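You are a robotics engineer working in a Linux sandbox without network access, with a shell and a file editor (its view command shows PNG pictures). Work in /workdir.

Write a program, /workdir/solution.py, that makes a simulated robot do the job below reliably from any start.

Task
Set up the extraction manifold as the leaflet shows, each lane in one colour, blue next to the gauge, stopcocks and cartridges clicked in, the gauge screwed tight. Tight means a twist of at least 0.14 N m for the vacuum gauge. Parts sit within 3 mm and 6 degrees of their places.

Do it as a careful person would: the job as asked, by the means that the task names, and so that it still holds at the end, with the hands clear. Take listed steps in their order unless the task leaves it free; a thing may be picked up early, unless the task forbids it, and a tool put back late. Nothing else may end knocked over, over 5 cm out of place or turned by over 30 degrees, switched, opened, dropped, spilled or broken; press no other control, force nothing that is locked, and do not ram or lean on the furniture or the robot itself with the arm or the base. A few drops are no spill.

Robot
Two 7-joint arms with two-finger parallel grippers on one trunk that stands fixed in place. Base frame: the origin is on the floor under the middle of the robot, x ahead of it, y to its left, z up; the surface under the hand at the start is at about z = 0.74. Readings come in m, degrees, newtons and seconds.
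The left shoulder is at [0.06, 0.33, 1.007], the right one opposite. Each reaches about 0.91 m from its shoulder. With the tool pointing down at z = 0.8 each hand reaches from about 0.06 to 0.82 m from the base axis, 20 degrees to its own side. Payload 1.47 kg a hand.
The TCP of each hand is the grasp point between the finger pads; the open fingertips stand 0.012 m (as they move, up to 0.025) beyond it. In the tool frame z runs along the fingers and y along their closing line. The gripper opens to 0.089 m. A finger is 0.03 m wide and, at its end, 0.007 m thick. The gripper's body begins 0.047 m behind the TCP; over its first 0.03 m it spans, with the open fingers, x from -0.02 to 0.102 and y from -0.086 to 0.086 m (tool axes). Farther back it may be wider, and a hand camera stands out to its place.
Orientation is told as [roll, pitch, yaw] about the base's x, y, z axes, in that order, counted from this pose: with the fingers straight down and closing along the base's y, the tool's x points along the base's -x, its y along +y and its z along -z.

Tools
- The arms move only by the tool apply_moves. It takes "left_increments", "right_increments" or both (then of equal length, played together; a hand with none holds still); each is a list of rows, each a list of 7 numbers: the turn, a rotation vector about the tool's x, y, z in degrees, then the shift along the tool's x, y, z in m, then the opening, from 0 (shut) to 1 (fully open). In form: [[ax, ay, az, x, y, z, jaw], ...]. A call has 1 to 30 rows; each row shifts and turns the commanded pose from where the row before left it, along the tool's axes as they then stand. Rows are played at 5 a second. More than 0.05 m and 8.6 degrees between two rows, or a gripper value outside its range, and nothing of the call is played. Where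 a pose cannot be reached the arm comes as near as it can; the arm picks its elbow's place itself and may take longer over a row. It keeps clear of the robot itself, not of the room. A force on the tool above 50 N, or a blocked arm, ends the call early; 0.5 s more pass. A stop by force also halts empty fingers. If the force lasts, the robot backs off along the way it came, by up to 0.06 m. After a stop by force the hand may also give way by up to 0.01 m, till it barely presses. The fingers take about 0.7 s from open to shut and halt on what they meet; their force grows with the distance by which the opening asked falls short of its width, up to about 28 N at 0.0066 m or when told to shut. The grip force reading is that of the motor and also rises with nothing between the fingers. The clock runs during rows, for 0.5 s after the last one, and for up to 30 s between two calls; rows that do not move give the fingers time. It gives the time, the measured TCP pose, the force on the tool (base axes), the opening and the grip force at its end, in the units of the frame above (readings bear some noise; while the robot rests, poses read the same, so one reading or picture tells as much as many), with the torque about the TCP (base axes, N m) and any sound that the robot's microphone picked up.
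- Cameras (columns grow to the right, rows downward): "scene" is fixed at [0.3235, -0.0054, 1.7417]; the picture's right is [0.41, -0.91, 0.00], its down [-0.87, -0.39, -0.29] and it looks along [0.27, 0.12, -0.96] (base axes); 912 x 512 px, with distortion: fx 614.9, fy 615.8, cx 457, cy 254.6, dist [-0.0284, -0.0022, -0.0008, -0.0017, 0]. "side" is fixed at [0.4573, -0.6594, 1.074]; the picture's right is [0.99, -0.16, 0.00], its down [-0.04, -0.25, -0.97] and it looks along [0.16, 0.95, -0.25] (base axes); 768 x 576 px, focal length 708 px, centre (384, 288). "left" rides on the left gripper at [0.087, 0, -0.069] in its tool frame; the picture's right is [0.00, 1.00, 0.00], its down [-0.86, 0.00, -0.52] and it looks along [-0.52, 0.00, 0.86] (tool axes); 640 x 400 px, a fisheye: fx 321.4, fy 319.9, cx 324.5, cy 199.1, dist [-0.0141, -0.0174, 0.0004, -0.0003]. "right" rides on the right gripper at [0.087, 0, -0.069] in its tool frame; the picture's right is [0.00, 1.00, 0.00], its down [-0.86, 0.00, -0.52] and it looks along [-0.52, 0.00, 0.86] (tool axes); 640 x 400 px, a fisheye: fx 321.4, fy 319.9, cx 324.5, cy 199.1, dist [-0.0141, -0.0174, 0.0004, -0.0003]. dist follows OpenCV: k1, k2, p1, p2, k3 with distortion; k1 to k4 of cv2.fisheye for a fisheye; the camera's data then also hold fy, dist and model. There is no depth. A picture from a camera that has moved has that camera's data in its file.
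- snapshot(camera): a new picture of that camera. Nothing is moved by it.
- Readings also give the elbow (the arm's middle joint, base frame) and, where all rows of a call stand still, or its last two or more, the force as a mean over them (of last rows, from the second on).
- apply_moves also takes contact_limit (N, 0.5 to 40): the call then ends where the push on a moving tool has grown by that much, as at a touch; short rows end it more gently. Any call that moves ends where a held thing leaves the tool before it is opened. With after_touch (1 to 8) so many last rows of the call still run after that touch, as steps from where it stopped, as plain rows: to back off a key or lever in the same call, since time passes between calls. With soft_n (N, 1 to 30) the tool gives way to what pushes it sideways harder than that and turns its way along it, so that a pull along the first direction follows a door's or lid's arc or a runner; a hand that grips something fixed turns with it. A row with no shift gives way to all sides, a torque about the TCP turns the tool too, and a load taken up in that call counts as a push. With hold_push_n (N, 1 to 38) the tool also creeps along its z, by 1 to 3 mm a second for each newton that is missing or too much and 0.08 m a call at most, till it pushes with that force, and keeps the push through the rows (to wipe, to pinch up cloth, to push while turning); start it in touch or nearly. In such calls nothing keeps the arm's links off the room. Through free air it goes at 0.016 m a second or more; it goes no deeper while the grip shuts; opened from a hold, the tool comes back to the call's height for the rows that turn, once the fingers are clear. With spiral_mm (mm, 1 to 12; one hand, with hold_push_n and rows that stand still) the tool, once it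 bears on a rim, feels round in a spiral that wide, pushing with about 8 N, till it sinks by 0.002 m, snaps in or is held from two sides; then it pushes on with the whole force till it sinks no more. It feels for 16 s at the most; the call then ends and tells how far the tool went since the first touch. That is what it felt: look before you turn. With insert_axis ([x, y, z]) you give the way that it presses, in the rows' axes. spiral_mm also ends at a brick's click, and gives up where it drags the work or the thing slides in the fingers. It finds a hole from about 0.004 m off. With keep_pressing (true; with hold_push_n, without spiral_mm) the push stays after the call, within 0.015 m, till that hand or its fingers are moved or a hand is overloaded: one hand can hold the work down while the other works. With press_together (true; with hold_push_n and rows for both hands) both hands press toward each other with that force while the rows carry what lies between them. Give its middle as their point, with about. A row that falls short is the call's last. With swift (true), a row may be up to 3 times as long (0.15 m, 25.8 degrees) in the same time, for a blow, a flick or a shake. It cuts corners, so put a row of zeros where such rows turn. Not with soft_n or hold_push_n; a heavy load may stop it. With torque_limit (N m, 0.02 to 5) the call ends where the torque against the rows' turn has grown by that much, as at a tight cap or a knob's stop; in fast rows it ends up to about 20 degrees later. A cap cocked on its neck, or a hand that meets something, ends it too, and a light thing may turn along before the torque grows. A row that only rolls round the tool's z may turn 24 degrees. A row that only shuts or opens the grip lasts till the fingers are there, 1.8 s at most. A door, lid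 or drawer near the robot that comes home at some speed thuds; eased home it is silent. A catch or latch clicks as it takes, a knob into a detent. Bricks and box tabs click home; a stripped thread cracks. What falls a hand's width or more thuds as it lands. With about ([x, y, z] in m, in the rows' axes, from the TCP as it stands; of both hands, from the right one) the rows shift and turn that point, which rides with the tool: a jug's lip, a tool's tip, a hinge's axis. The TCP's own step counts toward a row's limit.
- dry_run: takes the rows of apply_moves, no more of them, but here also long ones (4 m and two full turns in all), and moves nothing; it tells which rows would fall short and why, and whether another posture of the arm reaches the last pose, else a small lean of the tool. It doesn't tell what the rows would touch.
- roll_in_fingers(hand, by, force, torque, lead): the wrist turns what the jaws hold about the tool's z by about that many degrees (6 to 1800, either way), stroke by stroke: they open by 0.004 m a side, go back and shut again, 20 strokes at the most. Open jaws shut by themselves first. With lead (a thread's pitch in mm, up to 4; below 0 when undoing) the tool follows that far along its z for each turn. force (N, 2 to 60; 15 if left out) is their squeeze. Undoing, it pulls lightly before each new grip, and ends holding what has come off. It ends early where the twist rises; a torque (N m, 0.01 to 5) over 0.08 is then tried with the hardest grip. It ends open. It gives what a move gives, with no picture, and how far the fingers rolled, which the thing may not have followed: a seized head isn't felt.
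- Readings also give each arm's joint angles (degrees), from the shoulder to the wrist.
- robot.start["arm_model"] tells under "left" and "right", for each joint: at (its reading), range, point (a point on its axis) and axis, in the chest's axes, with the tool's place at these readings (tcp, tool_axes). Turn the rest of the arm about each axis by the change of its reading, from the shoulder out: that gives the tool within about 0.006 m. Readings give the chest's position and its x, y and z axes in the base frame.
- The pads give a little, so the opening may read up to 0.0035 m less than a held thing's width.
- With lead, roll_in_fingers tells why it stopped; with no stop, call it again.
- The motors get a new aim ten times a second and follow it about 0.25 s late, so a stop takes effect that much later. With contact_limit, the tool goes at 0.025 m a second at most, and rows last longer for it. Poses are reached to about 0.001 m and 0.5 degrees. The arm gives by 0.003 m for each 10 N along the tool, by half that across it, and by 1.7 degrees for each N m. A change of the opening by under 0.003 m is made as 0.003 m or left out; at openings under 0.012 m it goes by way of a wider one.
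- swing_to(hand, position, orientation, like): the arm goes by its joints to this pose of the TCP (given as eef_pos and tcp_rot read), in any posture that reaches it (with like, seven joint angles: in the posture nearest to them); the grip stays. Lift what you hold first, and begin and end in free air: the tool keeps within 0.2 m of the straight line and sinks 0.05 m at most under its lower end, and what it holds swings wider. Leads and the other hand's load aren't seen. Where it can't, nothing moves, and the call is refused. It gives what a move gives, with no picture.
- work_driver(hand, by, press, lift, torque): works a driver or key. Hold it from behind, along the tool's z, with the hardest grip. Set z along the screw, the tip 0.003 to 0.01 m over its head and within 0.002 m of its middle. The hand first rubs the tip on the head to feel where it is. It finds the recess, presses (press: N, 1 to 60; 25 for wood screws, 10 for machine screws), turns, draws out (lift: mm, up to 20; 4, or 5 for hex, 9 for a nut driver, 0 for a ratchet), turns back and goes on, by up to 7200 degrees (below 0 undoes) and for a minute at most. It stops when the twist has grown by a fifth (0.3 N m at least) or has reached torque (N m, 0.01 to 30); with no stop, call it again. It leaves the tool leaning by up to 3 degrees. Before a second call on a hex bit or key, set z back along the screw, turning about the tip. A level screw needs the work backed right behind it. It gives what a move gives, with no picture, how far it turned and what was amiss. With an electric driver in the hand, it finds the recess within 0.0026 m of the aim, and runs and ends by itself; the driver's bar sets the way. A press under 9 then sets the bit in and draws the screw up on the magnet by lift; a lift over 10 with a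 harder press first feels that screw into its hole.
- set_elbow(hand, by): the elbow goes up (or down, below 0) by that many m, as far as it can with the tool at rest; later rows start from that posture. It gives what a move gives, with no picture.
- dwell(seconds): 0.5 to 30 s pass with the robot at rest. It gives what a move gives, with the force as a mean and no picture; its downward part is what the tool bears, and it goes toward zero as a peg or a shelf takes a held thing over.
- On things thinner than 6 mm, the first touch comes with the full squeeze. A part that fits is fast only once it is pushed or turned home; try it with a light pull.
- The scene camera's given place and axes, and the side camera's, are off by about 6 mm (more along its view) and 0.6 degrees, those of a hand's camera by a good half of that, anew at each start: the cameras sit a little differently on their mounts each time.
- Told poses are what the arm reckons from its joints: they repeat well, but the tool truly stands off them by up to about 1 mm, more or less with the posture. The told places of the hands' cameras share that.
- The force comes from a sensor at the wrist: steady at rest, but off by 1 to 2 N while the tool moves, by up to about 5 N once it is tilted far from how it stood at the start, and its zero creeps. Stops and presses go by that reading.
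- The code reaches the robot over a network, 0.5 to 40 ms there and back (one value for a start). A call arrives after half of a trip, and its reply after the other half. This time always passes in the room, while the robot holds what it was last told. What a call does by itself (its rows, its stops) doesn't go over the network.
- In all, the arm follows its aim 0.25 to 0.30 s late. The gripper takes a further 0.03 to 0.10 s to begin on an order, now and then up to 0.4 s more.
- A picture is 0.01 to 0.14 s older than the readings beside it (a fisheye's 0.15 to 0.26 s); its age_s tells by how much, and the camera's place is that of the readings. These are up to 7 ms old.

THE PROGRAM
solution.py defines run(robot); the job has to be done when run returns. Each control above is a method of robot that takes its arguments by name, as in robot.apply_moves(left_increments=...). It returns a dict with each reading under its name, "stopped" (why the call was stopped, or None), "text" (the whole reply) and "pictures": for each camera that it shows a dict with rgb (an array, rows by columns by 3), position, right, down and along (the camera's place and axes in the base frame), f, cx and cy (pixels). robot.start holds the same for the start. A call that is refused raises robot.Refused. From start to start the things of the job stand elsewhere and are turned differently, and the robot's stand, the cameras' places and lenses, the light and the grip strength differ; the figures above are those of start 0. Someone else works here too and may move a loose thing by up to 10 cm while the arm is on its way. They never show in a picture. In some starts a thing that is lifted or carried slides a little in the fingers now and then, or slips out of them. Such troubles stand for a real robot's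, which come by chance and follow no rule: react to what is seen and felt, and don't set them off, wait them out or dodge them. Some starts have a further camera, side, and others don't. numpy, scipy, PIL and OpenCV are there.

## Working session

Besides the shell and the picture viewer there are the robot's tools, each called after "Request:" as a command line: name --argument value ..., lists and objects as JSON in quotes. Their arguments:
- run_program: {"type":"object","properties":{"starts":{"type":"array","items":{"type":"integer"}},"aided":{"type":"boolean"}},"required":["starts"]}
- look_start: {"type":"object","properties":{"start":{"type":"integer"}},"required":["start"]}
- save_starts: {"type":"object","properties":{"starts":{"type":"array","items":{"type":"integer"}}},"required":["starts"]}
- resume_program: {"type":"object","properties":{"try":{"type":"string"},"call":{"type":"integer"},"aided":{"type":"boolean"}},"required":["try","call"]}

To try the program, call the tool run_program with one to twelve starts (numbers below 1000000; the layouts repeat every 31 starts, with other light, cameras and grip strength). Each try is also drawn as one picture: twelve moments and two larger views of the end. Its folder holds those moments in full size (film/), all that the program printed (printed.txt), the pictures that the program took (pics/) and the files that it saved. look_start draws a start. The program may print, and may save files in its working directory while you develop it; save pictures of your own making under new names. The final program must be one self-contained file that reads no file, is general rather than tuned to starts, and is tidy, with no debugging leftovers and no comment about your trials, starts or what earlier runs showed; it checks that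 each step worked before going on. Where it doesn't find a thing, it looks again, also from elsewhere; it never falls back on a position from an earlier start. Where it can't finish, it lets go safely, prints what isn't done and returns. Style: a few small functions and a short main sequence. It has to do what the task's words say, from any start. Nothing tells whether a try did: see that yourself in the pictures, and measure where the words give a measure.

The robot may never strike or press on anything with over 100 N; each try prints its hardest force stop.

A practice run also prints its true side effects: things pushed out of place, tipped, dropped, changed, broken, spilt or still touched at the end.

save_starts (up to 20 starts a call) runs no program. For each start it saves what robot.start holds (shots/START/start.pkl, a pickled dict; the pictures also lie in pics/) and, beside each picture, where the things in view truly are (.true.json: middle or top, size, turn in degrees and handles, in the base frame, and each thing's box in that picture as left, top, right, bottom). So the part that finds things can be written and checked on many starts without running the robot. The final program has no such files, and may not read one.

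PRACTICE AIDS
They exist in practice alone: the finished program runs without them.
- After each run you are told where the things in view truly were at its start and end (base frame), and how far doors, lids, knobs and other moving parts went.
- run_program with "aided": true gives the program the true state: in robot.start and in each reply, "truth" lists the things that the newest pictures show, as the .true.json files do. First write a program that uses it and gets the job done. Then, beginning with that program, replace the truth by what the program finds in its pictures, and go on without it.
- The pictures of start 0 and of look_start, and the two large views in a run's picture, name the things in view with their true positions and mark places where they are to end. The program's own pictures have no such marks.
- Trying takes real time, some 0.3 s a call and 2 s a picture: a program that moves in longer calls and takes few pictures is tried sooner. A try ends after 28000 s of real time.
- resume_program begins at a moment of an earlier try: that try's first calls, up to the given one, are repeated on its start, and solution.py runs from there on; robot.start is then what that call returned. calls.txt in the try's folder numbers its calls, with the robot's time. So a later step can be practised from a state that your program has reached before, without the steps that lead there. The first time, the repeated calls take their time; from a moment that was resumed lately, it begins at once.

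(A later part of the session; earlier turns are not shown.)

```bash
cd /workdir; wc -l src/*.py; ls runs; cat src/g_task.py
```

```text
  171 src/a_models.py
  173 src/b_vision.py
  132 src/c_find.py
  154 src/d_arm.py
  178 src/e_plan.py
  219 src/f_bench.py
  499 src/g_task.py
 1526 total
003_start0
004_start0
005_start0
006_start0
007_start0
008_start1
008_start13
008_start23
008_start27
008_start5
008_start9
009_start12
009_start20
010_start28
011_start0
012_start0
012_start4
013_start0
013_start3
014_start0
015_start0
016_start26
016_start4
016_start8
017_start26
018_start32
018_start34
018_start38
018_start40
019_start13
019_start21
020_start21
021_start35
021_start44
021_start47
021_start52
022_start34
022_start38
022_start40
022_start41
023_start57
023_start58
023_start59
023_start72


# ---------------------------------------------------------------- picking up and putting down

def seats(bench, thing):
    """The poses in which a thing may be fitted, and their costs."""
    spins = np.zeros(1) if thing.kind in ('rack', 'lid') else np.arange(0, 360, 5 if thing.lying else 15)
    costs = 0 if thing.twist is None else np.abs(wrap(spins + thing.twist - HANDLES)) / 60
    return bench.tank.pose @ seat(thing.kind, thing.colour) @ turn('z', spins), costs


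def clearings(bench, arm, thing, reserved=()):
    """The poses in which a thing may be put down on a free part of the bench, and their costs."""
    relief = Relief(bench.backdrop, [t for t in (bench.tray, bench.tank, *bench.loose, *reserved) if t is not thing])
    yaws = np.arange(0, 360, 20)
    if thing.kind not in PARTS:
        return pose(free_spot(relief, [arm], thing.middle, 115)) @ turn('z', yaws), 0
    spot = free_spot(relief, bench.hands(arm), thing.middle, 55)
    yaw, roll = grid(yaws, [0] if thing.lying else np.arange(0, 360, 15))
    lying = pose([*spot[:2], 0]) @ turn('z', yaw) @ laid(thing.kind, TABLE) @ shift(z=-KINDS[thing.kind].top / 2)
    regrasp = np.min([effort(hand, aimed(spot + [0, 0, 0.026], yaw), 0.03, relief) for hand in bench.hands(arm)], 0)
    return lying @ turn('z', roll), np.abs(wrap(yaw)) / 60 + regrasp


def plan_for(bench, arm, thing, reserved):
    """An arm and a grasp for a thing. If it is in the way or can't be fitted with any grasp, also where it is to go."""
    relief, options = bench.relief([thing]), []
    for aside, (extra, hand) in itertools.product((False, True), zip((0, 5), bench.hands(arm))):
        extra += REGRASP * (aside and not reserved)
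        if (thing.kind != 'gauge' if aside else not reserved) and all(extra < plan.cost for _, plan, _ in options):
            goals = clearings(bench, hand, thing, reserved) if aside else seats(bench, thing)
            plan = choose_grasp(hand, thing, goals, relief, not aside)
            options.append((hand, plan._replace(cost=plan.cost + extra), goals if aside else None))
    return min(options, key=lambda option: option[1].cost)


def draw_tray(bench, arm, way):
    """Presses on the tray with shut fingers, draws it a short way along the bench, and looks it over anew."""
    before, relief = bench.tray.pose, bench.relief([bench.tray])
    x, y, heading = grid(np.arange(-100, 101, 10), np.arange(-40, 41, 10), range(0, 360, 30))
    tools = aimed((before @ shift(x, y, 22))[:, :3, 3] + [0, 0, fingertip(0)], heading)
    lever = np.abs(np.cross(tools[:, :3, 3] - before[:3, 3], way / norm(way))[:, 2])
    cost = effort(arm, tools, 0, relief) + effort(arm, pose(way) @ tools, 0, Relief(bench.backdrop, bench.manifold()))
    tool = tools[np.argmin(cost + detour(arm, tools) + 200 * lever)]
    if np.isinf(cost.min()):
        raise Trouble('there is no room for the fingers on the tray')
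    hover(bench, arm, Plan(tool, 0, 0, 0))
    arm.move(shift(z=-3) @ tool, step=0.005, contact_limit=3)
    log('on tray', (arm.tool - tool)[:3, 3] / MM, way, carry(inv(before), tool[:3, 3]))  #dev
    if arm.tool[2, 3] < tool[2, 3] + 3 * MM:
        arm.rest(3, hold_push_n=8, keep_pressing=True)
        arm.move(pose(way) @ arm.tool, step=0.003, hold_push_n=8)
    rise(arm, relief)
    bench.survey()
    bench.sweep(arm)
    bench.tray_drawn += (bench.tray.pose - before)[:3, 3]
    log('tray drawn', bench.tray_drawn, bearing(bench.tray.pose[:3, 0]) - bearing(before[:3, 0]))  #dev


def make_room(bench, arm, thing, reserved):
    """Draws the tray aside, or moves a neighbour, if that makes a part much easier to grip. Returns whether it did."""
    def meets(one, things, margin=3, backdrop=0 * bench.backdrop):
        return Relief(backdrop, things).above(carry(one.pose, outline(one)) * [1, 1, 0] + [0, 0, TABLE], margin).min() < -5 * MM

    def cost_with(tray, others):
        trial = copy.copy(bench)
        trial.tray, trial.loose = tray, others
        may_lean = bench.fumbled == str(thing) and thing.lying and meets(thing, [tray, *others], 9)
        return plan_for(trial, arm, thing, reserved)[1].cost + 2 * REGRASP * may_lean

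    others = [t for t in bench.loose if t is not thing]
    options = [(cost_with(bench.tray, others), None)]
    stowed = [t for t in others if level_under(t.middle, [bench.tray]) > TABLE]
    beside = [t for t in others if t not in stowed]
    fixed = [thing, *bench.manifold(), *(t for t in beside if t.kind not in PARTS)]
    for angle, length in itertools.product(range(0, 360, 45), (0.02, 0.036)):
        way = length * rotation('z', angle + bearing(bench.tray.pose[:3, 0]))[:, 0]
        tray, *riding = [replace(t, pose=pose(way) @ t.pose) for t in (bench.tray, *stowed)]
        if norm(bench.tray_drawn + way) < 0.038 and not meets(tray, fixed, 3, bench.backdrop):
            extra = 8 + 100 * length + sum((2 if t.lying else 20) * meets(tray, [t]) for t in beside)
            options.append((cost_with(tray, riding + beside) + extra, functools.partial(draw_tray, bench, arm, way)))
    for other in others:
        if other.kind in PARTS and apart(other.middle, thing.middle) < 0.1 and not reserved:
            extra = REGRASP + plan_for(bench, arm, other, [thing])[1].cost
            options.append((cost_with(bench.tray, [t for t in others if t is not other]) + extra,
                            functools.partial(pick, bench, arm, other.kind, other.colour, [thing])))
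    least, remedy = min(options, key=lambda option: option[0])
    log('make room', thing, options[0][0], least, remedy and remedy.args[2:4], len(options), check=thing)  #dev
    bench.fumbled = None
    if remedy:
        remedy()
    return bool(remedy)


def hover(bench, arm, plan):
    relief = bench.relief()
    bench.use(arm).gap = plan.gap
    travel(arm, relief.lifted(plan.tool[None], hand_points(round(plan.gap, 3)), 0.05)[0], relief)


def grip(bench, arm, thing, plan):
    """Comes down on a thing, grips it, and lifts it clear."""
    relief, touch = bench.relief([thing]), thing.lying and plan.gap < 0.04
    arm.gap, bench.fumbled = plan.gap, str(thing)
    arm.move(pose([0, 0, arm.tool[2, 3] - plan.tool[2, 3]]) @ plan.tool)
    arm.move(shift(z=-2 if touch else 0.5) @ plan.tool, step=0.005, contact_limit=2.5 if touch else 4)
    log('descended', (arm.tool - plan.tool)[:3, 3] / MM, arm.reply['stopped'])  #dev
    if arm.tool[2, 3] > plan.tool[2, 3] + 3 * MM:
        raise Trouble(f'the fingers met something on their way to {thing}')
    if arm.grip(0) < (KINDS[thing.kind].width - 4.5) * MM:
        raise Trouble(f'the fingers missed {thing}')
    log('gripped', thing, float(arm.read('grip_width')), plan.width, plan.gap)  #dev
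    bench.loose.remove(thing)
    bench.fumbled = None
    held = inv(arm.tool) @ thing.pose
    held[1, 3] = (inv(plan.tool) @ thing.pose)[1, 3]  # the fingers centre it
    arm.load, arm.taken = replace(thing, pose=held), plan
    rise(arm, relief)
    if thing.kind == 'stopcock' and thing.lying and arm.read('grip_width') < 0.016 < plan.width:
        held[1, 3], arm.load.twist = 0, 180  # the squeeze has rolled its handle upward
        arm.taken = plan._replace(width=0.013)
    log('lifted', float(arm.read('grip_width')), check=replace(arm.load, pose=arm.tool @ held))  #dev


def put_down(bench, arm, tool):
    """Lowers the load to a tool pose, or until it rests, and lets go."""
    relief = bench.relief()
    travel(arm, relief.lifted(tool[None], arm.points)[0], relief)
    arm.move(shift(z=-3) @ tool, step=0.005, contact_limit=3)
    bench.loose.append(replace(arm.load, pose=tool @ arm.load.pose))
    log('put down', (arm.tool - tool)[:3, 3] / MM, check=bench.loose[-1])  #dev
    let_go(bench, arm)


def let_go(bench, arm):
    """Opens the fingers a little and draws the hand up."""
    if arm.gap == 0:
        width = max(arm.read('grip_width') + MM, arm.taken.width if arm.load else 0.013)
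        arm.load = None
        arm.grip(width + RELEASE)
    rise(arm, bench.relief())


def pick(bench, arm, kind, colour, reserved=()):
    """Looks at a thing from close above and picks it up. Returns the arm that holds it, or None if it was set aside."""
    for looks in range(8):
        thing = bench.find(arm, kind, colour)
        arm, plan, goals = plan_for(bench, arm, thing, reserved)
        awkward = kind in PARTS and (plan.cost > REGRASP or bench.fumbled == str(thing))
        if awkward and looks and make_room(bench, arm, thing, reserved):
            continue
        if np.isinf(plan.cost) or awkward and not looks:
            log('awkward', thing, plan.cost, check=thing)  #dev
            sides = np.abs(wrap(np.arange(0, 360, 15) - 90 * looks)) / 20
            bench.confirm(bench.look_at(bench.use(arm), thing.middle, costs=sides), thing)
            continue
        hover(bench, arm, plan)
        hidden = bench.relief([thing]).hides(thing.middle, arm.tool[None])[0]
        seen = bench.confirm(arm.look(), thing)
        log('hover', thing, plan.cost, hidden, seen and (seen.score, (seen.middle - thing.middle) / MM, seen.twist), check=seen)  #dev
        if hidden and not seen:
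            bench.loose.append(seen := thing)
        if not seen:
            continue
        hand, closer, goals = plan_for(bench, arm, seen, reserved)
        if np.isinf(closer.cost):
            continue
        log('plan', hand.name, closer.cost, 'aside' if goals else 'direct', closer.gap, closer.tool[:3, 0].round(1), closer.tool[:3, 2].round(1))  #dev
        way = inv(plan.tool) @ closer.tool
        if hand is not arm or norm(way[:3, 3]) > 0.025 or np.trace(way[:3, :3]) < 2.7:
            if looks < 2 or apart(seen.middle, thing.middle) > 5 * MM:
                continue
            hover(bench, hand, closer)
        grip(bench, hand, seen, closer)
        if not goals:
            return hand
        return put_down(bench, hand, placing(hand, hand.load.pose, closer.width, goals, bench.relief())[0])
    raise Trouble(f'{Thing(kind, colour)} could not be picked up')


def take(bench, arm, thing):
    """Picks a thing up with a grip that lets it be fitted. Returns the arm that holds it."""
    for _ in range(4):
        if hand := pick(bench, arm, thing.kind, thing.colour):
            return hand
    raise Trouble(f'there is no good grip for {thing}')


# ---------------------------------------------------------------- fitting

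def seat_pose(bench, arm):
    """The easiest tool pose with which the load sits in its seat."""
    tool, cost = placing(arm, arm.load.pose, arm.taken.width, seats(bench, arm.load), bench.relief())
    if np.isinf(cost):
        raise Trouble(f'the seat of {arm.load} cannot be reached')
    return tool


def check_hold(arm, view):
    """Measures how the rack or the lid hangs in the fingers. One that has slid hangs askew, and has to be gripped anew."""
    T = arm.tool @ arm.load.pose
    seen, _, agreeing = adjust(sightings(view, lanes_of(arm.load.kind), T, 0.015), T, 5 * MM)
    log('in hand', agreeing, (inv(T) @ seen)[:3, 3] / MM, wrap(bearing(seen[:3, 0]) - bearing(T[:3, 0])))  #dev
    if agreeing > 1:
        arm.load.pose = inv(arm.tool) @ seen
        if apart(seen[:3, 3], T[:3, 3]) > 2.5 * MM or abs(wrap(bearing(seen[:3, 0]) - bearing(T[:3, 0]))) > 2:
            raise Trouble(f'{arm.load} has slid in the fingers')


def lower(arm, tool, entry, spiral):
    """Lowers the load into its seat with a light push, feeling for the hole if it meets the rim. True if it is in."""
    def short():
        log('  lower', (arm.tool - tool)[:3, 3] / MM, arm.reply['stopped'], arm.read('ft_force'), arm.heard, check=replace(arm.load, pose=arm.tool @ arm.load.pose))  #dev
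        return (arm.tool[2, 3] - tool[2, 3]) / MM

    def push(force):
        arm.move(shift(z=-6) @ tool, step=0.002 if entry < 20 else 0.004, contact_limit=force)
        return short()

    arm.rest(1)
    arm.move(shift(z=entry + 7) @ tool, step=0.005, contact_limit=4)
    touch, slack = push(4), max(4.5, entry / 4)
    if touch < 2.5 or push(9) < max(slack, min(touch - 1.5, 7)):
        return True
    if spiral:
        arm.rest(hold_push_n=8, spiral_mm=spiral, insert_axis=(-arm.tool[2, :3]).tolist())
    return short() < slack + 0.5 or 'snap' in arm.heard


def insert(bench, arm):
    """Carries the load to the manifold and sets it into its seat."""
    thing, arm.heard, large = arm.load, '', arm.load.kind in ('rack', 'lid')
    for spiral in (2.5, 4.5):
        view = bench.measure(arm, thing.kind, posture(arm.side, seat_pose(bench, arm)[None])[0][0])
        if large:
            check_hold(arm, view)
        tool, relief = seat_pose(bench, arm), bench.relief()
        travel(arm, relief.lifted(tool[None], arm.points)[0], relief)
        if lower(arm, tool, KINDS[thing.kind].entry, 0 if large else spiral):
            return
        rise(arm, relief)
    raise Trouble(f'{thing} does not go into its seat')


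def click(arm):
    """Presses the gripped part home. Returns whether it was heard to click."""
    for force in (24, 32):
        arm.move(shift(z=-force / 2) @ arm.tool, step=0.001, contact_limit=force)
        log('press', arm.tool[:3, 3], arm.reply['stopped'], arm.read('ft_force'), arm.heard)  #dev
        if 'snap' in arm.heard:
            return True


def regrip(bench, arm, depth, headings, spins=0, costs=0):
    """Grips the thing that was fitted last from above, so that it can be turned by a spin. Returns which way it took."""
    thing = bench.manifold()[-1]
    width = KINDS[thing.kind].width * MM
    gap = width + RELEASE + 0.004 * (thing.kind == 'cartridge')
    start = aimed(thing.at(KINDS[thing.kind].top - depth + fingertip(width) / MM), headings)
    end = start @ turn('z', -spins)
    relief = Relief(bench.backdrop, bench.manifold()[:-1])
    winding = np.abs(posture(arm.side, end)[0] - posture(arm.side, start)[0]).max(-1) > np.abs(spins) + 20
    k = np.argmin(costs + effort(arm, start, gap, relief) + effort(arm, end, gap, relief) + 50 * winding + detour(arm, start))
    arm.gap = gap
    travel(arm, shift(z=depth + 20) @ start[k], bench.relief())
    arm.rest(1)
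    arm.move(start[k], step=0.005, contact_limit=4)
    if arm.tool[2, 3] > start[k, 2, 3] + 4 * MM or not -0.003 < arm.grip(0) - width < 0.005:
        raise Trouble(f'the fingers missed {thing}')
    return k


def turn_handle(bench, arm, thing):
    """Turns a stopcock that rests in its port till its handle points to the front. Ends with it gripped."""
    for _ in range(6):
        view = bench.inspect(arm, thing, [thing.twist])
        if not view:
            raise Trouble(f'{thing} does not stand in its port')
        yaw, under = bearing(bench.tank.pose[:3, 0]), moved(inv(seat('stopcock', thing.colour)), bench.stack(thing.colour)[:1])
        twist, facing = find_handle(view, bench.manifold()[-1], under), bearing(arm.tool[:3, 0]) - yaw
        log('handle', thing.twist, twist, facing, check=(seen := replace(bench.manifold()[-1], twist=twist)))  #dev
        if abs(wrap(twist - facing)) > 50:
            thing.twist = facing + 100
            continue
        thing.twist = twist
        off = wrap(HANDLES - thing.twist)
        skew, spin = grid([0, -10, 10, 180], np.array([off, off / 2]))
        k = regrip(bench, arm, 16, yaw + thing.twist + skew, spin, np.minimum(np.abs(skew), 10) / 10 + 20 * (spin != off))
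        log('turn', skew[k], spin[k], float(arm.read('grip_width')), check=seen)  #dev
        if abs(spin[k]) > 1.5:
            arm.move(arm.tool @ turn('z', -spin[k]))
            thing.twist += spin[k]
        if abs(off) < 30 and spin[k] == off:
            return
        let_go(bench, arm)
    raise Trouble(f'the handle of {thing} could not be turned')


def tighten(arm):
    """Screws the gripped gauge on. Returns whether it got tight."""
    arm.load, arm.gap = None, 0.05
    for _ in range(4):
        stopped = arm.call('roll_in_fingers', hand=arm.name, by=720, force=25, torque=0.2, lead=1.0)
        log('roll', stopped, arm.tool[:3, 3])  #dev
        if stopped:
            return 'torque asked' in stopped


def fasten(bench, arm, thing):
    """Screws or clicks a thing home that rests in its seat, and lets go of it."""
    if thing.kind == 'stopcock':
        let_go(bench, arm)
        turn_handle(bench, arm, thing)
    elif thing.kind in ('gauge', 'cartridge') and not arm.load:
        regrip(bench, arm, 16, np.arange(0, 360, 15))
    fast = tighten(arm) if thing.kind == 'gauge' else click(arm) if thing.kind in ('stopcock', 'cartridge') else True
    let_go(bench, arm)
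    if not fast:
        raise Trouble(f'{thing} does not hold fast')


def fit(bench, thing, again):
    """Fetches a thing, fits it, and looks whether it is in place."""
    arm = bench.use(bench.left if thing.kind in ('rack', 'lid') else bench.right)
    if not (again and bench.inspect(arm, thing)):
        below = Thing('stopcock', thing.colour, twist=HANDLES)
        if again and thing.kind == 'cartridge' and not bench.inspect(arm, below):
            fit(bench, below, False)
        arm = take(bench, arm, thing)
        insert(bench, arm)
        bench.fitted.append(replace(thing, pose=seat(thing.kind, thing.colour), twist=None))
        if thing.kind == 'stopcock':
            thing.twist = bearing((inv(bench.tank.pose) @ arm.tool @ arm.load.pose)[:3, 0]) + (arm.load.twist or 0)
    fasten(bench, arm, thing)
    if not bench.inspect(arm, thing, [HANDLES] if thing.kind == 'stopcock' else (-90, 90)):
        raise Trouble(f'{thing} is not in its place')
    log('FITTED', thing, check=replace(bench.manifold()[-1], twist=HANDLES if thing.kind == 'stopcock' else None))  #dev


# ---------------------------------------------------------------- moving the tank

def work_poses(tank):
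    """Sets of tool poses of which one each is needed at the tank: upright over both ends, level from both sides."""
    yaw = bearing(tank[:3, 0])
    upright = [aimed(carry(tank, [x, 0, 0.17]), yaw + np.arange(0, 360, 90)) for x in (-0.074, 0.137)]
    level = [aimed(carry(tank, [x, 0, 0.136]), yaw + side + np.arange(-21, 22, 14), 90) @ shift(z=-19)
             for x in (-0.04, 0.04) for side in (-90, 90)]
    return np.array(upright + level)


def tank_route(bench, movable):
    """The cost and the stops of a way, of one or two straight legs, on which the tank gets to where it is best worked on."""
    T, relief, body = bench.tank.pose, bench.relief([bench.tank, *movable]), outline(bench.tank)
    x, y = grid(np.arange(0.36 - T[0, 3], 0.1, 0.015), np.arange(-0.3, 0.3, 0.015))
    here, ways = np.zeros(3), np.stack([x, y, 0 * x], -1)

    def free(shifts, margin):
        return relief.clearance(pose(shifts) @ T, body, margin) > 0

    def crowding(shifts):
        parts = Relief(bench.backdrop, [t for t in bench.loose if t.kind in PARTS[1:]])
        return sum(parts.clearance(pose(shifts) @ T, body * [1, 1, 0], margin) < 0 for margin in (36, 48, 60, 72))

    def straight(a, b):
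        line = np.linspace(a, b, 25)
        return np.all(free(line, 6) | (norm(line, axis=-1) < 0.012))

    ways = np.vstack([here, ways[free(ways, 9)]])
    tools = pose(ways)[:, None, None] @ work_poses(T)
    strain = np.minimum(*(posture(side, tools.reshape(-1, 4, 4))[1] + 2 * (side > 0) for side in (-1, 1)))
    cost = strain.reshape(tools.shape[:3]).min(-1).clip(0, 20).sum(-1) / 2
    cost += 30 * np.maximum(apart(ways + T[:3, 3], shoulder(-1)) - 0.56, 0) + 2 * ~free(ways, 30) + 2 * crowding(ways)
    cost += 60 * np.maximum(apart(ways + T[:3, 3], shoulder(1)) - 0.6, 0) + 3 * norm(ways, axis=-1) + 3 * ways.any(-1)
    corners = [way for way in ways[1::5] if straight(here, way)]
    for k in np.argsort(cost):
        goal = ways[k]
        for via in [here] + sorted(corners, key=lambda via: norm(via) + norm(goal - via))[:30]:
            if straight(via, goal):
                log('tank goal', len(movable), via, goal + T[:3, 3], cost[k], cost[0])  #dev
                return cost[k], [stop for stop in (via, goal) if stop.any()]


def clear_route(bench):
    """Chooses the tank's way. Where that pays, it sets aside what lies there."""
    lid = [t for t in bench.loose if t.kind == 'lid']
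    choices = [[], lid, lid + [t for t in bench.loose if t.lying]]
    costs, routes = zip(*(tank_route(bench, movable) for movable in choices))
    k = np.argmin(np.add(costs, (0, 4, 12)))
    lane = [replace(bench.tank, pose=pose(way) @ bench.tank.pose)
            for a, b in itertools.pairwise([np.zeros(3), *routes[k]]) for way in np.linspace(a, b, 60)]
    in_the_way = [t for t in choices[k] if Relief(bench.backdrop, lane).above(carry(t.pose, outline(t)) * [1, 1, 0], 9).min() < -0.83]
    for thing in in_the_way:
        pick(bench, bench.left, thing.kind, thing.colour, lane)
    return clear_route(bench) if in_the_way else routes[k]


def bring_near(bench, thing, again):
    """Draws the tank by one of its long walls to where both arms reach it."""
    arm = bench.use(bench.left)
    route = clear_route(bench)
    if not route:
        return
    bench.measure(arm)
    T, relief, gap = bench.tank.pose, bench.relief(), 0.019
    side, heading, tilt = grid([-1, 1], [0, 180], [-20, -10, 0, 10, 20])
    walls = carry(T, np.outer(side, [0, 0.0386, 0]) + [0, 0, 0.085])
    tools = aimed(walls, bearing(T[:3, 0]) + heading, tilt) @ shift(z=-8)
    cost = effort(arm, tools, gap, relief) + sum(posture(arm.side, pose(way) @ tools)[1] for way in route)
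    cost += np.abs(tilt) / 5 + detour(arm, tools) - 3 * side * (T[:3, 1] @ route[0]) / norm(route[0])
    tool, arm.gap = tools[np.argmin(cost)], gap
    travel(arm, relief.lifted(tool[None], arm.points)[0], relief)
    arm.rest(1)
    arm.move(tool, step=0.005, contact_limit=4)
    if arm.tool[2, 3] > tool[2, 3] + 5 * MM or not 0.004 < arm.grip(0) < 0.01:
        raise Trouble('the fingers missed the wall of the tank')
    start = arm.tool
    arm.move(shift(z=5) @ start)  # this takes most of the weight off its feet
    for a, b in itertools.pairwise([np.zeros(3)] + route):
        arm.move(pose(b - a) @ arm.tool, step=0.012)
        log('drag', (arm.tool - pose(b) @ start)[:3, 3] / MM, arm.read('ft_force'), arm.read('grip_width'), arm.reply['stopped'])  #dev
    arm.move(shift(z=-5) @ arm.tool, step=0.002)
    bench.tank.pose = pose((arm.tool - start)[:3, 3] * [1, 1, 0]) @ T
    let_go(bench, arm)
    bench.measure(arm)


# ---------------------------------------------------------------- the job

def get_bearings(bench, thing, again):
    """Finds everything, and measures how the left hand's camera and the scene camera sit."""
    bench.survey()
    rack = bench.find(bench.left, 'rack', None)
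    T = bench.calibrate(bench.left, rack.pose)
    bench.survey()
    if apart(bench.find(bench.left, 'rack', None).middle, rack.middle) > 3 * MM:
        raise Trouble('the rack has been moved meanwhile')
    bench.scene_error = (rack.pose - T)[:3, 3] * [1, 1, 0]
    for known in (bench.tank, bench.tray, *bench.loose):
        known.pose = pose(-bench.scene_error) @ known.pose


def find_small_parts(bench, thing, again):
    """Measures how the right hand's camera sits, and looks over the tray with it."""
    bench.calibrate(bench.use(bench.right), bench.tank.pose @ seat('rack'))
    bench.sweep(bench.right)


def make_safe(bench):
    """Puts down what the hands hold, lets go, and takes the arms out of the way."""
    for arm in (bench.left, bench.right):
        if arm.load:
            rise(arm, bench.relief())
            tool, cost = arm.taken.tool, np.inf
            if arm.load.kind in PARTS:
                goals = clearings(bench, arm, replace(arm.load, pose=tool @ arm.load.pose))
                aside, cost = placing(arm, arm.load.pose, arm.taken.width, goals, bench.relief())
            put_down(bench, arm, aside if cost < 12 else tool)
        let_go(bench, arm)
        bench.park(arm)


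def persist(bench, step, thing):
    """Runs a step. After trouble it makes all safe, looks at the bench anew, and tries again."""
    for attempt in range(6):
        try:
            if attempt:
                make_safe(bench)
                bench.survey()
            return step(bench, thing, attempt > 0)
        except Trouble as trouble:
            print(f'Trouble: {trouble}.')
            log('TROUBLE', trouble)  #dev
    raise Trouble(f'gave up on {thing}')


def job():
    def each(kind, colours=LANES):
        return [(fit, Thing(kind, colour, twist=HANDLES if kind == 'stopcock' else None)) for colour in colours]

    inner_first = sorted(LANES, key=lambda colour: abs(LANES[colour]))  # there is little room beside the knob
    return [(get_bearings, 'finding the things'), (fit, Thing('rack')), (bring_near, 'moving the tank'),
            (find_small_parts, 'finding the small parts'), *each('tube'), (fit, Thing('lid')), (fit, Thing('gauge')),
            *each('stopcock', inner_first), *each('cartridge')]


def run(robot):
    bench, steps = Bench(robot), job()
    try:
        while steps:
            checkpoint(bench, steps)  #dev
            persist(bench, *steps[0])
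            steps.pop(0)
        print('The manifold is set up.')
    except Trouble as trouble:
        print(f'Stopped: {trouble}. Not fitted:', ', '.join(str(thing) for step, thing in steps if step is fit))
    try:
        make_safe(bench)
    except Trouble as trouble:
        print(f'The arms stay where they are: {trouble}.')
```

```bash
cd /workdir; cat dev/lg.sh; dev/lg.sh 023_start72 "green stopcock" 200 220 | tail -150
```

```text
#!/bin/bash
# lg.sh RUN [from-regex] [n] [width]
f=$(ls /workdir/runs/$1*/log.txt | head -1)
awk -v pat="${2:-.}" 'go || $0 ~ pat {go=1; print}' $f | grep -v "survey\|descended" | sed -E 's/([0-9]\.[0-9]{3})[0-9]+/\1/g; s/(-?[1-9][0-9]*\.[0-9])[0-9]+/\1/g; s/ +/ /g; s/ None//g; s/\[ /[/g; s/ \]/]/g; s/stopped in row.*measured one/SANK/; s/the //g; s/np.int64//' | cut -c1-${4:-150} | head -${3:-80}
 224 #136 p25 hover red tube 3.5 False ((0.872), ([2.0, -0.362, 0.]),) [err [-0.1 0.8 0.]]
 224 #136 p25 plan right 2.8 direct 0.028 [0. 1. -0.] [-0. -0. -1.]
 230 #139 p25 gripped red tube 0.016 0.016 0.028
 232 #140 p25 lifted 0.016 [err [-0.3 1. -0.1]]
 236 #143 p26 measure tube 1 1 1 [0.473 0.702 -0.] [err [-1.1 -1.2 -0.] yaw -0.6]
 246 #147 p26 lower [-0.172 0.454 0.101] TOUCH [0. 0. 0.] [err [-0.7 -0. 0.] tilt 1]
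 253 #153 p27 inspect red tube 0.799 0.144 0.691 0.105 [-0.217 0.274 0.] [err [-0.9 0.1 0.]]
 253 #153 p27 FITTED red tube [err [-0.9 0.1 0.]]
 253 #153 p27 ===== lid
 263 #158 p28 hover lid 1.0 False (1.0, ([3.0, 2.6, 0.]),) [err [0.4 -0.4 0.] yaw -0.0]
 263 #158 p28 plan left 0.707 direct 0.034 [0.9 -0.4 -0.] [-0. 0. -1.]
 269 #161 p28 gripped lid 0.022 0.022 0.034
 271 #162 p28 lifted 0.022 [err [0.6 0.6 -0.1] yaw -0.0]
 276 #166 p29 measure lid 6 6 6 [-1.7 0.1 -0.268] [err [-1.2 0.8 -0.3] yaw -0.6]
 276 #166 p29 in hand 4 [-0.577 0.21 0.822] 0.190
 282 #170 p29 lower [0.311 -0.908 0.723] TOUCH [0.9 0.6 -1.8] [err [-0. -0.1 0.7] yaw -0.3]
 287 #175 p30 inspect lid 0.897 0.217 0 0 [0.578 -1.0 0.] [err [0.2 0.8 0.] yaw 0.4]
 287 #175 p30 FITTED lid [err [0.2 0.8 0.] yaw 0.4]
 287 #175 p30 ===== gauge
 296 #180 p31 hover gauge 1.1 False ((0.845), ([0.948, -0.644, 0.]),) [err [-0.5 0.9 0.]]
 296 #180 p31 plan right 0.247 direct 0.054 [0.7 0.7 -0.] [-0. -0. -1.]
 301 #183 p31 gripped gauge 0.042 0.042 0.054
 303 #184 p31 lifted 0.042 [err [0. 1.2 0.1]]
 307 #187 p32 measure gauge 6 6 6 [-1.1 -0.925 -0.127] [err [-1.5 1. -0.1] yaw -0.5]
 313 #191 p32 lower [0.425 -0.941 1.2] TOUCH [0.6 -0.4 0.] [err [-1.2 0. 0.2]]
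 356 #192 p32 text: ['fingers rolled: 720.0', 'strokes: 5']
 356 #192 p32 roll [0.412 -0.116 0.886]
 394 #193 p32 text: ['fingers rolled: 343.0', 'strokes: 5', 'stopped: twist at wrist rose to torque asked for']
 394 #193 p32 roll twist at wrist rose to torque asked for [0.412 -0.117 0.886]
 398 #197 p33 inspect gauge 0.784 0.128 0 0 [1.7 -1.1 0.] [err [0.2 -0.1 2.]]
 398 #197 p33 FITTED gauge [err [0.2 -0.1 2.]]
 398 #197 p33 ===== green stopcock
 398 #197 p33 awkward green stopcock 33.8 [err [0.4 0.5 0.9]]
 402 #200 p34 make room green stopcock 33.9 14.3 (([0. , -0.02, 0.]),) 13 [err [-0.4 0.1 0.9]]
 413 #202 p34 on tray [-0.022 -0.38 -0.6] [0. -0.02 0.] [0. -0.01 0.047]
 414 #203 p34 text: []
 416 #204 p34 text: []
 432 #214 p37 tray drawn [0.003 -0.016 0.] 1.0
 438 #217 p38 hover green stopcock 5.3 False ((0.770), ([-1.0, -0.649, 0.]), 80) [err [-0.3 0.1 0.9]]
 438 #217 p38 plan right 4.2 direct 0.032 [1. 0.1 -0.] [-0. -0. -1.]
 445 #220 p38 gripped green stopcock 0.020 0.020 0.032
 447 #221 p38 lifted 0.020 [err [-0.6 1.3 0.6]]
 452 #224 p39 measure stopcock 4 4 4 [-2.6 -1.3 -0.016] [err [-2.5 -0.2 -0.] yaw 0.3]
 461 #230 p39 lower [0.076 0.341 0.883] TOUCH [0.9 -0.4 0.7] [err [0. 0.6 -0.2] yaw 12.4]
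 472 #237 p40 inspect green stopcock 0.878 0.012 0.811 0.009 [0.016 -0.855 0.] [err [1.6 2.4 -1.] yaw 42.3]
 472 #237 p40 handle -29.8 316.4 -14.7 [err [-0.7 -0. -1.] yaw -1.3]
 478 #241 p40 turn 10 -46.4 0.013 [err [-1.7 -0. -1.] yaw -0.3]
 496 #250 p41 inspect green stopcock 1.1 0.016 1.0 0.012 [0.346 0.7 0.] [err [3. 1.1 -1.] yaw 89.3]
 496 #250 p41 handle 270.0 269.1 -89.9 [err [-0.4 1.1 -1.] yaw -1.6]
 501 #254 p41 turn 0 0.877 0.013 [err [-0.4 0.1 -1.] yaw -1.6]
 505 #255 p41 press [0.411 -0.014 0.89] [-5.5 -6.2 17.7] heard: snap
 510 #260 p42 inspect green stopcock 1.1 0.016 1.0 0.012 [0.008 0.451 0.] [err [2. 0.6 0.] yaw 89.3]
 510 #260 p42 FITTED green stopcock [err [-1.4 0.5 0.] yaw -0.7]
 510 #260 p42 ===== yellow stopcock
 510 #260 p42 awkward yellow stopcock 34.6 [err [0.1 1.4 0.9]]
 515 #263 p43 make room yellow stopcock 33.3 33.3 11 [err [-1. 0.3 0.9]]
 520 #266 p44 hover yellow stopcock 33.3 False ((0.935), ([-0.298, 0.37 , 0.]), 80) [err [-1.3 0.7 0.9]]
 520 #266 p44 plan right 33.1 aside 0.043 [0.9 0.2 0.3] [0.3 0.1 -0.9]
 528 #269 p44 gripped yellow stopcock 0.031 0.031 0.043
 530 #270 p44 lifted 0.031 [err [-0.5 0.9 0.1] tilt 92]
 536 #272 p44 put down [-0.357 0.288 -0.7] [err [-0.5 -0.7 0.9] tilt 92]
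 543 #277 p45 hover yellow stopcock 4.1 False ((0.927), ([-0.874, 0.89 , 0.]), 80) [err [-1.3 0.2 0.9]]
 543 #277 p45 plan right 3.4 direct 0.032 [-1. 0. -0.] [0. -0. -1.]
 550 #280 p45 gripped yellow stopcock 0.020 0.020 0.032
 552 #281 p45 lifted 0.020 [err [-0.9 0.4 0.2]]
 559 #285 p46 measure stopcock 3 3 3 [0.735 1.8 -0.193] [err [-0.2 -0.7 -0.2] yaw 0.3]
 569 #291 p46 lower [0.143 -0.084 0.202] TOUCH [-1.4 -0.7 2.4] [err [-0.3 0. -0.8] yaw 2.6 tilt 1]
 577 #298 p47 inspect yellow stopcock 1.0 0.015 0.969 0.011 [-0.187 0.838 0.] [err [-1.7 -2.3 -1.] yaw -156.7]
 577 #298 p47 handle 160.2 153.1 160.3 [err [-0.2 0.7 -1.] yaw -3.5]
 583 #302 p47 turn 10 116.8 0.013 [err [-0.2 0.7 -1.] yaw -3.5]
 592 #308 p48 inspect yellow stopcock 1.2 0.017 1.0 0.012 [-0.446 -0.922 0.] [err [1.8 0.7 -1.] yaw 87.3]
 592 #308 p48 handle 270.0 269.5 -90.1 [err [-1.5 0.7 -1.] yaw -3.1]
 597 #312 p48 turn 0 0.438 0.013 [err [-0.5 0.7 -1.] yaw -3.1]
 600 #313 p48 press [0.411 0.056 0.891] [-4.2 -6.1 16.1] heard: snap
 605 #318 p49 inspect yellow stopcock 1.1 0.016 1.0 0.012 [-0.876 -0.695 0.] [err [1.9 0. 0.] yaw 86.3]
 605 #318 p49 FITTED yellow stopcock [err [-1.4 0. 0.] yaw -3.7]
 605 #318 p49 ===== blue stopcock
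 610 #321 p50 hover blue stopcock 4.3 False ((0.872), ([-0.535, -1.3, 0.]), 80) [err [-0.4 0.4 0.9]]
 610 #321 p50 plan right 3.4 direct 0.032 [0.8 0.5 -0.] [-0. -0. -1.]
 617 #324 p50 gripped blue stopcock 0.020 0.020 0.032
 619 #325 p50 lifted 0.020 [err [-0.4 1.4 0.1] tilt 91]
 623 #328 p51 measure stopcock 2 2 2 [-1.0 0.906 0.002] [err [-0.8 -0.4 0.] yaw 0.3]
 631 #334 p51 lower [-0.267 0.151 6.7] TOUCH [1.1 -0.5 0.4] [err [3.8 0.7 0.7] yaw 69.3]
 632 #335 p51 lower [-0.267 0.051 6.7] TOUCH [1.3 -0.4 0.6] [err [3.8 0.6 -0.3] yaw 69.3]
 638 #336 p51 text: ['right tool went since first touch: [0.003, 0.002, -0.005]', 'SANK']
 638 #336 p51 lower [3.0 1.9 0.524] SANK [0.8 -0.5 1.4] [err [4. -0.2 -0.1] yaw 68.7 tilt 1]
 650 #343 p52 inspect blue stopcock 1.1 0.016 0.962 0.011 [0.464 -1.4 0.] [err [2.9 -0.8 -1.] yaw 94.3]
 650 #343 p52 handle -25.5 152.0 -25.5 [err [4.4 2.1 -1.] yaw -113.7]
 654 #346 p53 inspect blue stopcock 1.1 0.016 0.937 0.010 [0.55 0.729 0.] [err [3.4 -0.1 -1.] yaw 94.3]
 654 #346 p53 handle 74.5 242.2 74.3 [err [0.5 1.4 -1.] yaw -23.5]
 658 #349 p54 inspect blue stopcock 0.973 0.014 0.856 0.009 [-0.313 0.947 0.] [err [3.1 0.8 -1.] yaw 94.3]
 658 #349 p54 handle 174.3 10.7 174.1 [err [3.8 -2.4 -1.] yaw 105.0]
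 661 #352 p55 inspect blue stopcock 1.0 0.015 0.888 0.010 [-0.679 -0.701 0.] [err [2.4 0.1 -1.] yaw 94.3]
 661 #352 p55 handle 274.1 262.6 -86.0 [err [-0.9 0.6 -1.] yaw -3.0]
 667 #356 p55 turn 0 7.3 0.013 [err [-0.9 0.6 -1.] yaw -3.0]
 671 #358 p55 press [0.412 -0.053 0.89] [-5.6 -5.7 18.3] heard: snap
 677 #363 p56 inspect blue stopcock 1.0 0.015 0.992 0.011 [-0.442 0.42 0.] [err [2. 0.6 0.] yaw 87.3]
 677 #363 p56 FITTED blue stopcock [err [-1.3 0.5 0.] yaw -2.7]
 677 #363 p56 ===== red stopcock
 680 #366 p57 hover red stopcock 0.800 False ((0.857), ([-0.871, 0.1 , 0.]), (180.7)) [err [-0.2 1. 0.5] yaw -0.2]
 680 #366 p57 plan right 0.316 direct 0.025 [-1. 0.2 -0.] [0. -0. -1.]
 686 #369 p57 gripped red stopcock 0.013 0.013 0.025
 688 #370 p57 lifted 0.013 [err [0.3 0.3 0.1] yaw -0.2]
 692 #373 p58 measure stopcock 1 1 1 [0.703 -0.189 -0.] [err [-1.4 -1.1 -0.] yaw 0.3]
 697 #377 p58 lower [0.392 -0.202 5.7] TOUCH [0.2 -0.9 -0.2] [err [0.1 0.5 -0.3] yaw -0.8]
 699 #378 p58 lower [0.292 -0.002 5.8] TOUCH [-0.1 -0.8 0.] [err [-0. -0.3 -0.2] yaw -0.8]
 716 #379 p58 text: ['right tool went since first touch: [-0.000, -0.002, -0.005]']
 716 #379 p58 lower [0.392 -2.6 0.7] [3.1 4.9 7.3] [err [-0.8 0.7 -0.3] yaw 0.1 tilt 1]
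 721 #384 p59 inspect red stopcock 1.2 0.018 1.1 0.012 [-0.184 -1.6 0.] [err [1.8 0.2 -1.] yaw 94.3]
 721 #384 p59 handle 269.7 262.9 269.6 [err [-1.5 0.6 -1.] yaw -2.7]
 727 #388 p59 turn 0 7.0 0.013 [err [-0.5 0.6 -1.] yaw -1.7 tilt 2]
 731 #390 p59 press [0.412 0.093 0.89] [-3.7 -4.5 14.9] heard: snap
 736 #395 p60 inspect red stopcock 1.2 0.017 1.1 0.013 [0.243 0.81 0.] [err [2.1 0. 0.] yaw 88.3]
 736 #395 p60 FITTED red stopcock [err [-1.3 -0. 0.] yaw -1.7]
 736 #395 p60 ===== blue cartridge
 739 #398 p61 awkward blue cartridge inf [err [-4.3 2.9 0.5] tilt 88]
 744 #401 p62 make room blue cartridge inf 11.9 (([-0.001, 0.02 , 0.]),) 10 [err [0.2 1.3 0.5] tilt 88]
 751 #403 p62 on tray [0.047 0.131 -0.4] [-0.001 0.02 0.] [0. 0.04 0.047]
 752 #404 p62 text: []
 754 #405 p62 text: []
 769 #415 p65 tray drawn [0.007 -0.002 0.] -0.377
 774 #418 p66 hover blue cartridge 5.1 False ((0.876), ([0.883, 0.511, 0.]),) [err [0.3 1.3 0.5] tilt 88]
 774 #418 p66 plan right 4.3 direct 0.025 [1. 0.1 0.2] [0.2 0. -1.]
 782 #421 p66 gripped blue cartridge 0.014 0.019 0.025
 784 #422 p66 lifted 0.014 [err [0.4 0.4 0.3] tilt 88]
 788 #425 p67 measure cartridge 4 4 4 [-2.1 -1.3 -0.538] [err [-1. -0.5 -0.5] yaw 0.3]
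 796 #431 p67 lower [0.29 0.093 5.7] TOUCH [1. -0.2 1.6] [err [-0.4 0.7 0.4] tilt 1]
 798 #432 p67 lower [0.09 0.193 3.4] TOUCH [1. -0.4 0.5] [err [-0.7 0.6 1.] tilt 1]
 801 #433 p67 press [0.426 -0.065 0.911] [-0.1 -4.3 19.1] heard: snap
 810 #441 p68 inspect blue cartridge 0.642 0.115 0.168 0.015 [-1.0 -0.106 0.] [err [-1.8 0.4 1.5]]
 810 #441 p68 FITTED blue cartridge [err [-1.8 0.4 1.5]]
 810 #441 p68 ===== green cartridge
 813 #444 p69 hover green cartridge 0.796 False ((0.912), ([1.0, -0.24 , 0.]),) [err [0.2 0.7 0.]]
 813 #444 p69 plan right 0.478 direct 0.031 [-1. 0.3 -0.] [0. -0. -1.]
 819 #447 p69 gripped green cartridge 0.018 0.019 0.031
 820 #448 p69 lifted 0.018 [err [-0. 0. -0.8]]
 824 #451 p70 measure cartridge 3 3 3 [-0.076 -0.97 -0.621] [err [-3.2 -0.5 -0.6] yaw 0.0]
 831 #455 p70 lower [0.238 0.118 5.2] TOUCH [-0.3 -0.3 -0.3] [err [-0. 0.1 -0.3] tilt 2]
 833 #456 p70 lower [0.538 -0.082 5.0] TOUCH [-0.5 -0.3 0.] [err [0.7 1.1 -0.5] tilt 3]
 850 #457 p70 text: ['right tool went since first touch: [-0.002, 0.000, -0.004]']
 850 #457 p70 lower [-2.7 0.318 1.1] [0.1 -1. 7.3] [err [-0.5 1.7 -4.4] tilt 1]
 853 #458 p70 press [0.408 -0.012 0.956] [-1.7 -1.4 24.1] 
 857 #459 p70 press [0.407 -0.011 0.941] [-3.8 -0.5 25.5] 
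 860 #461 p70 TROUBLE green cartridge does not hold fast
 875 #470 p72 inspect green cartridge 0.102 0.018 0.402 0.036 [7.2 2.2 0.] [err [34.7 -40.1 53.5] tilt 89]
 878 #473 p73 inspect green stopcock 0.971 0.009 0.747 0.006 [-2.4 2.5 0.] [err [1. 0.2 0.] yaw 89.2]
 911 #499 p81 TROUBLE green cartridge is not to be found
 926 #508 p83 inspect green cartridge 0.100 0.018 0.423 0.038 [7.6 3.0 0.] [err [35.2 -39.2 53.5] tilt 89]
 928 #511 p84 inspect green stopcock 0.983 0.009 0.772 0.006 [-2.3 2.3 0.] [err [1.2 0. 0.] yaw 89.6]
 957 #536 p92 TROUBLE green cartridge is not to be found
```

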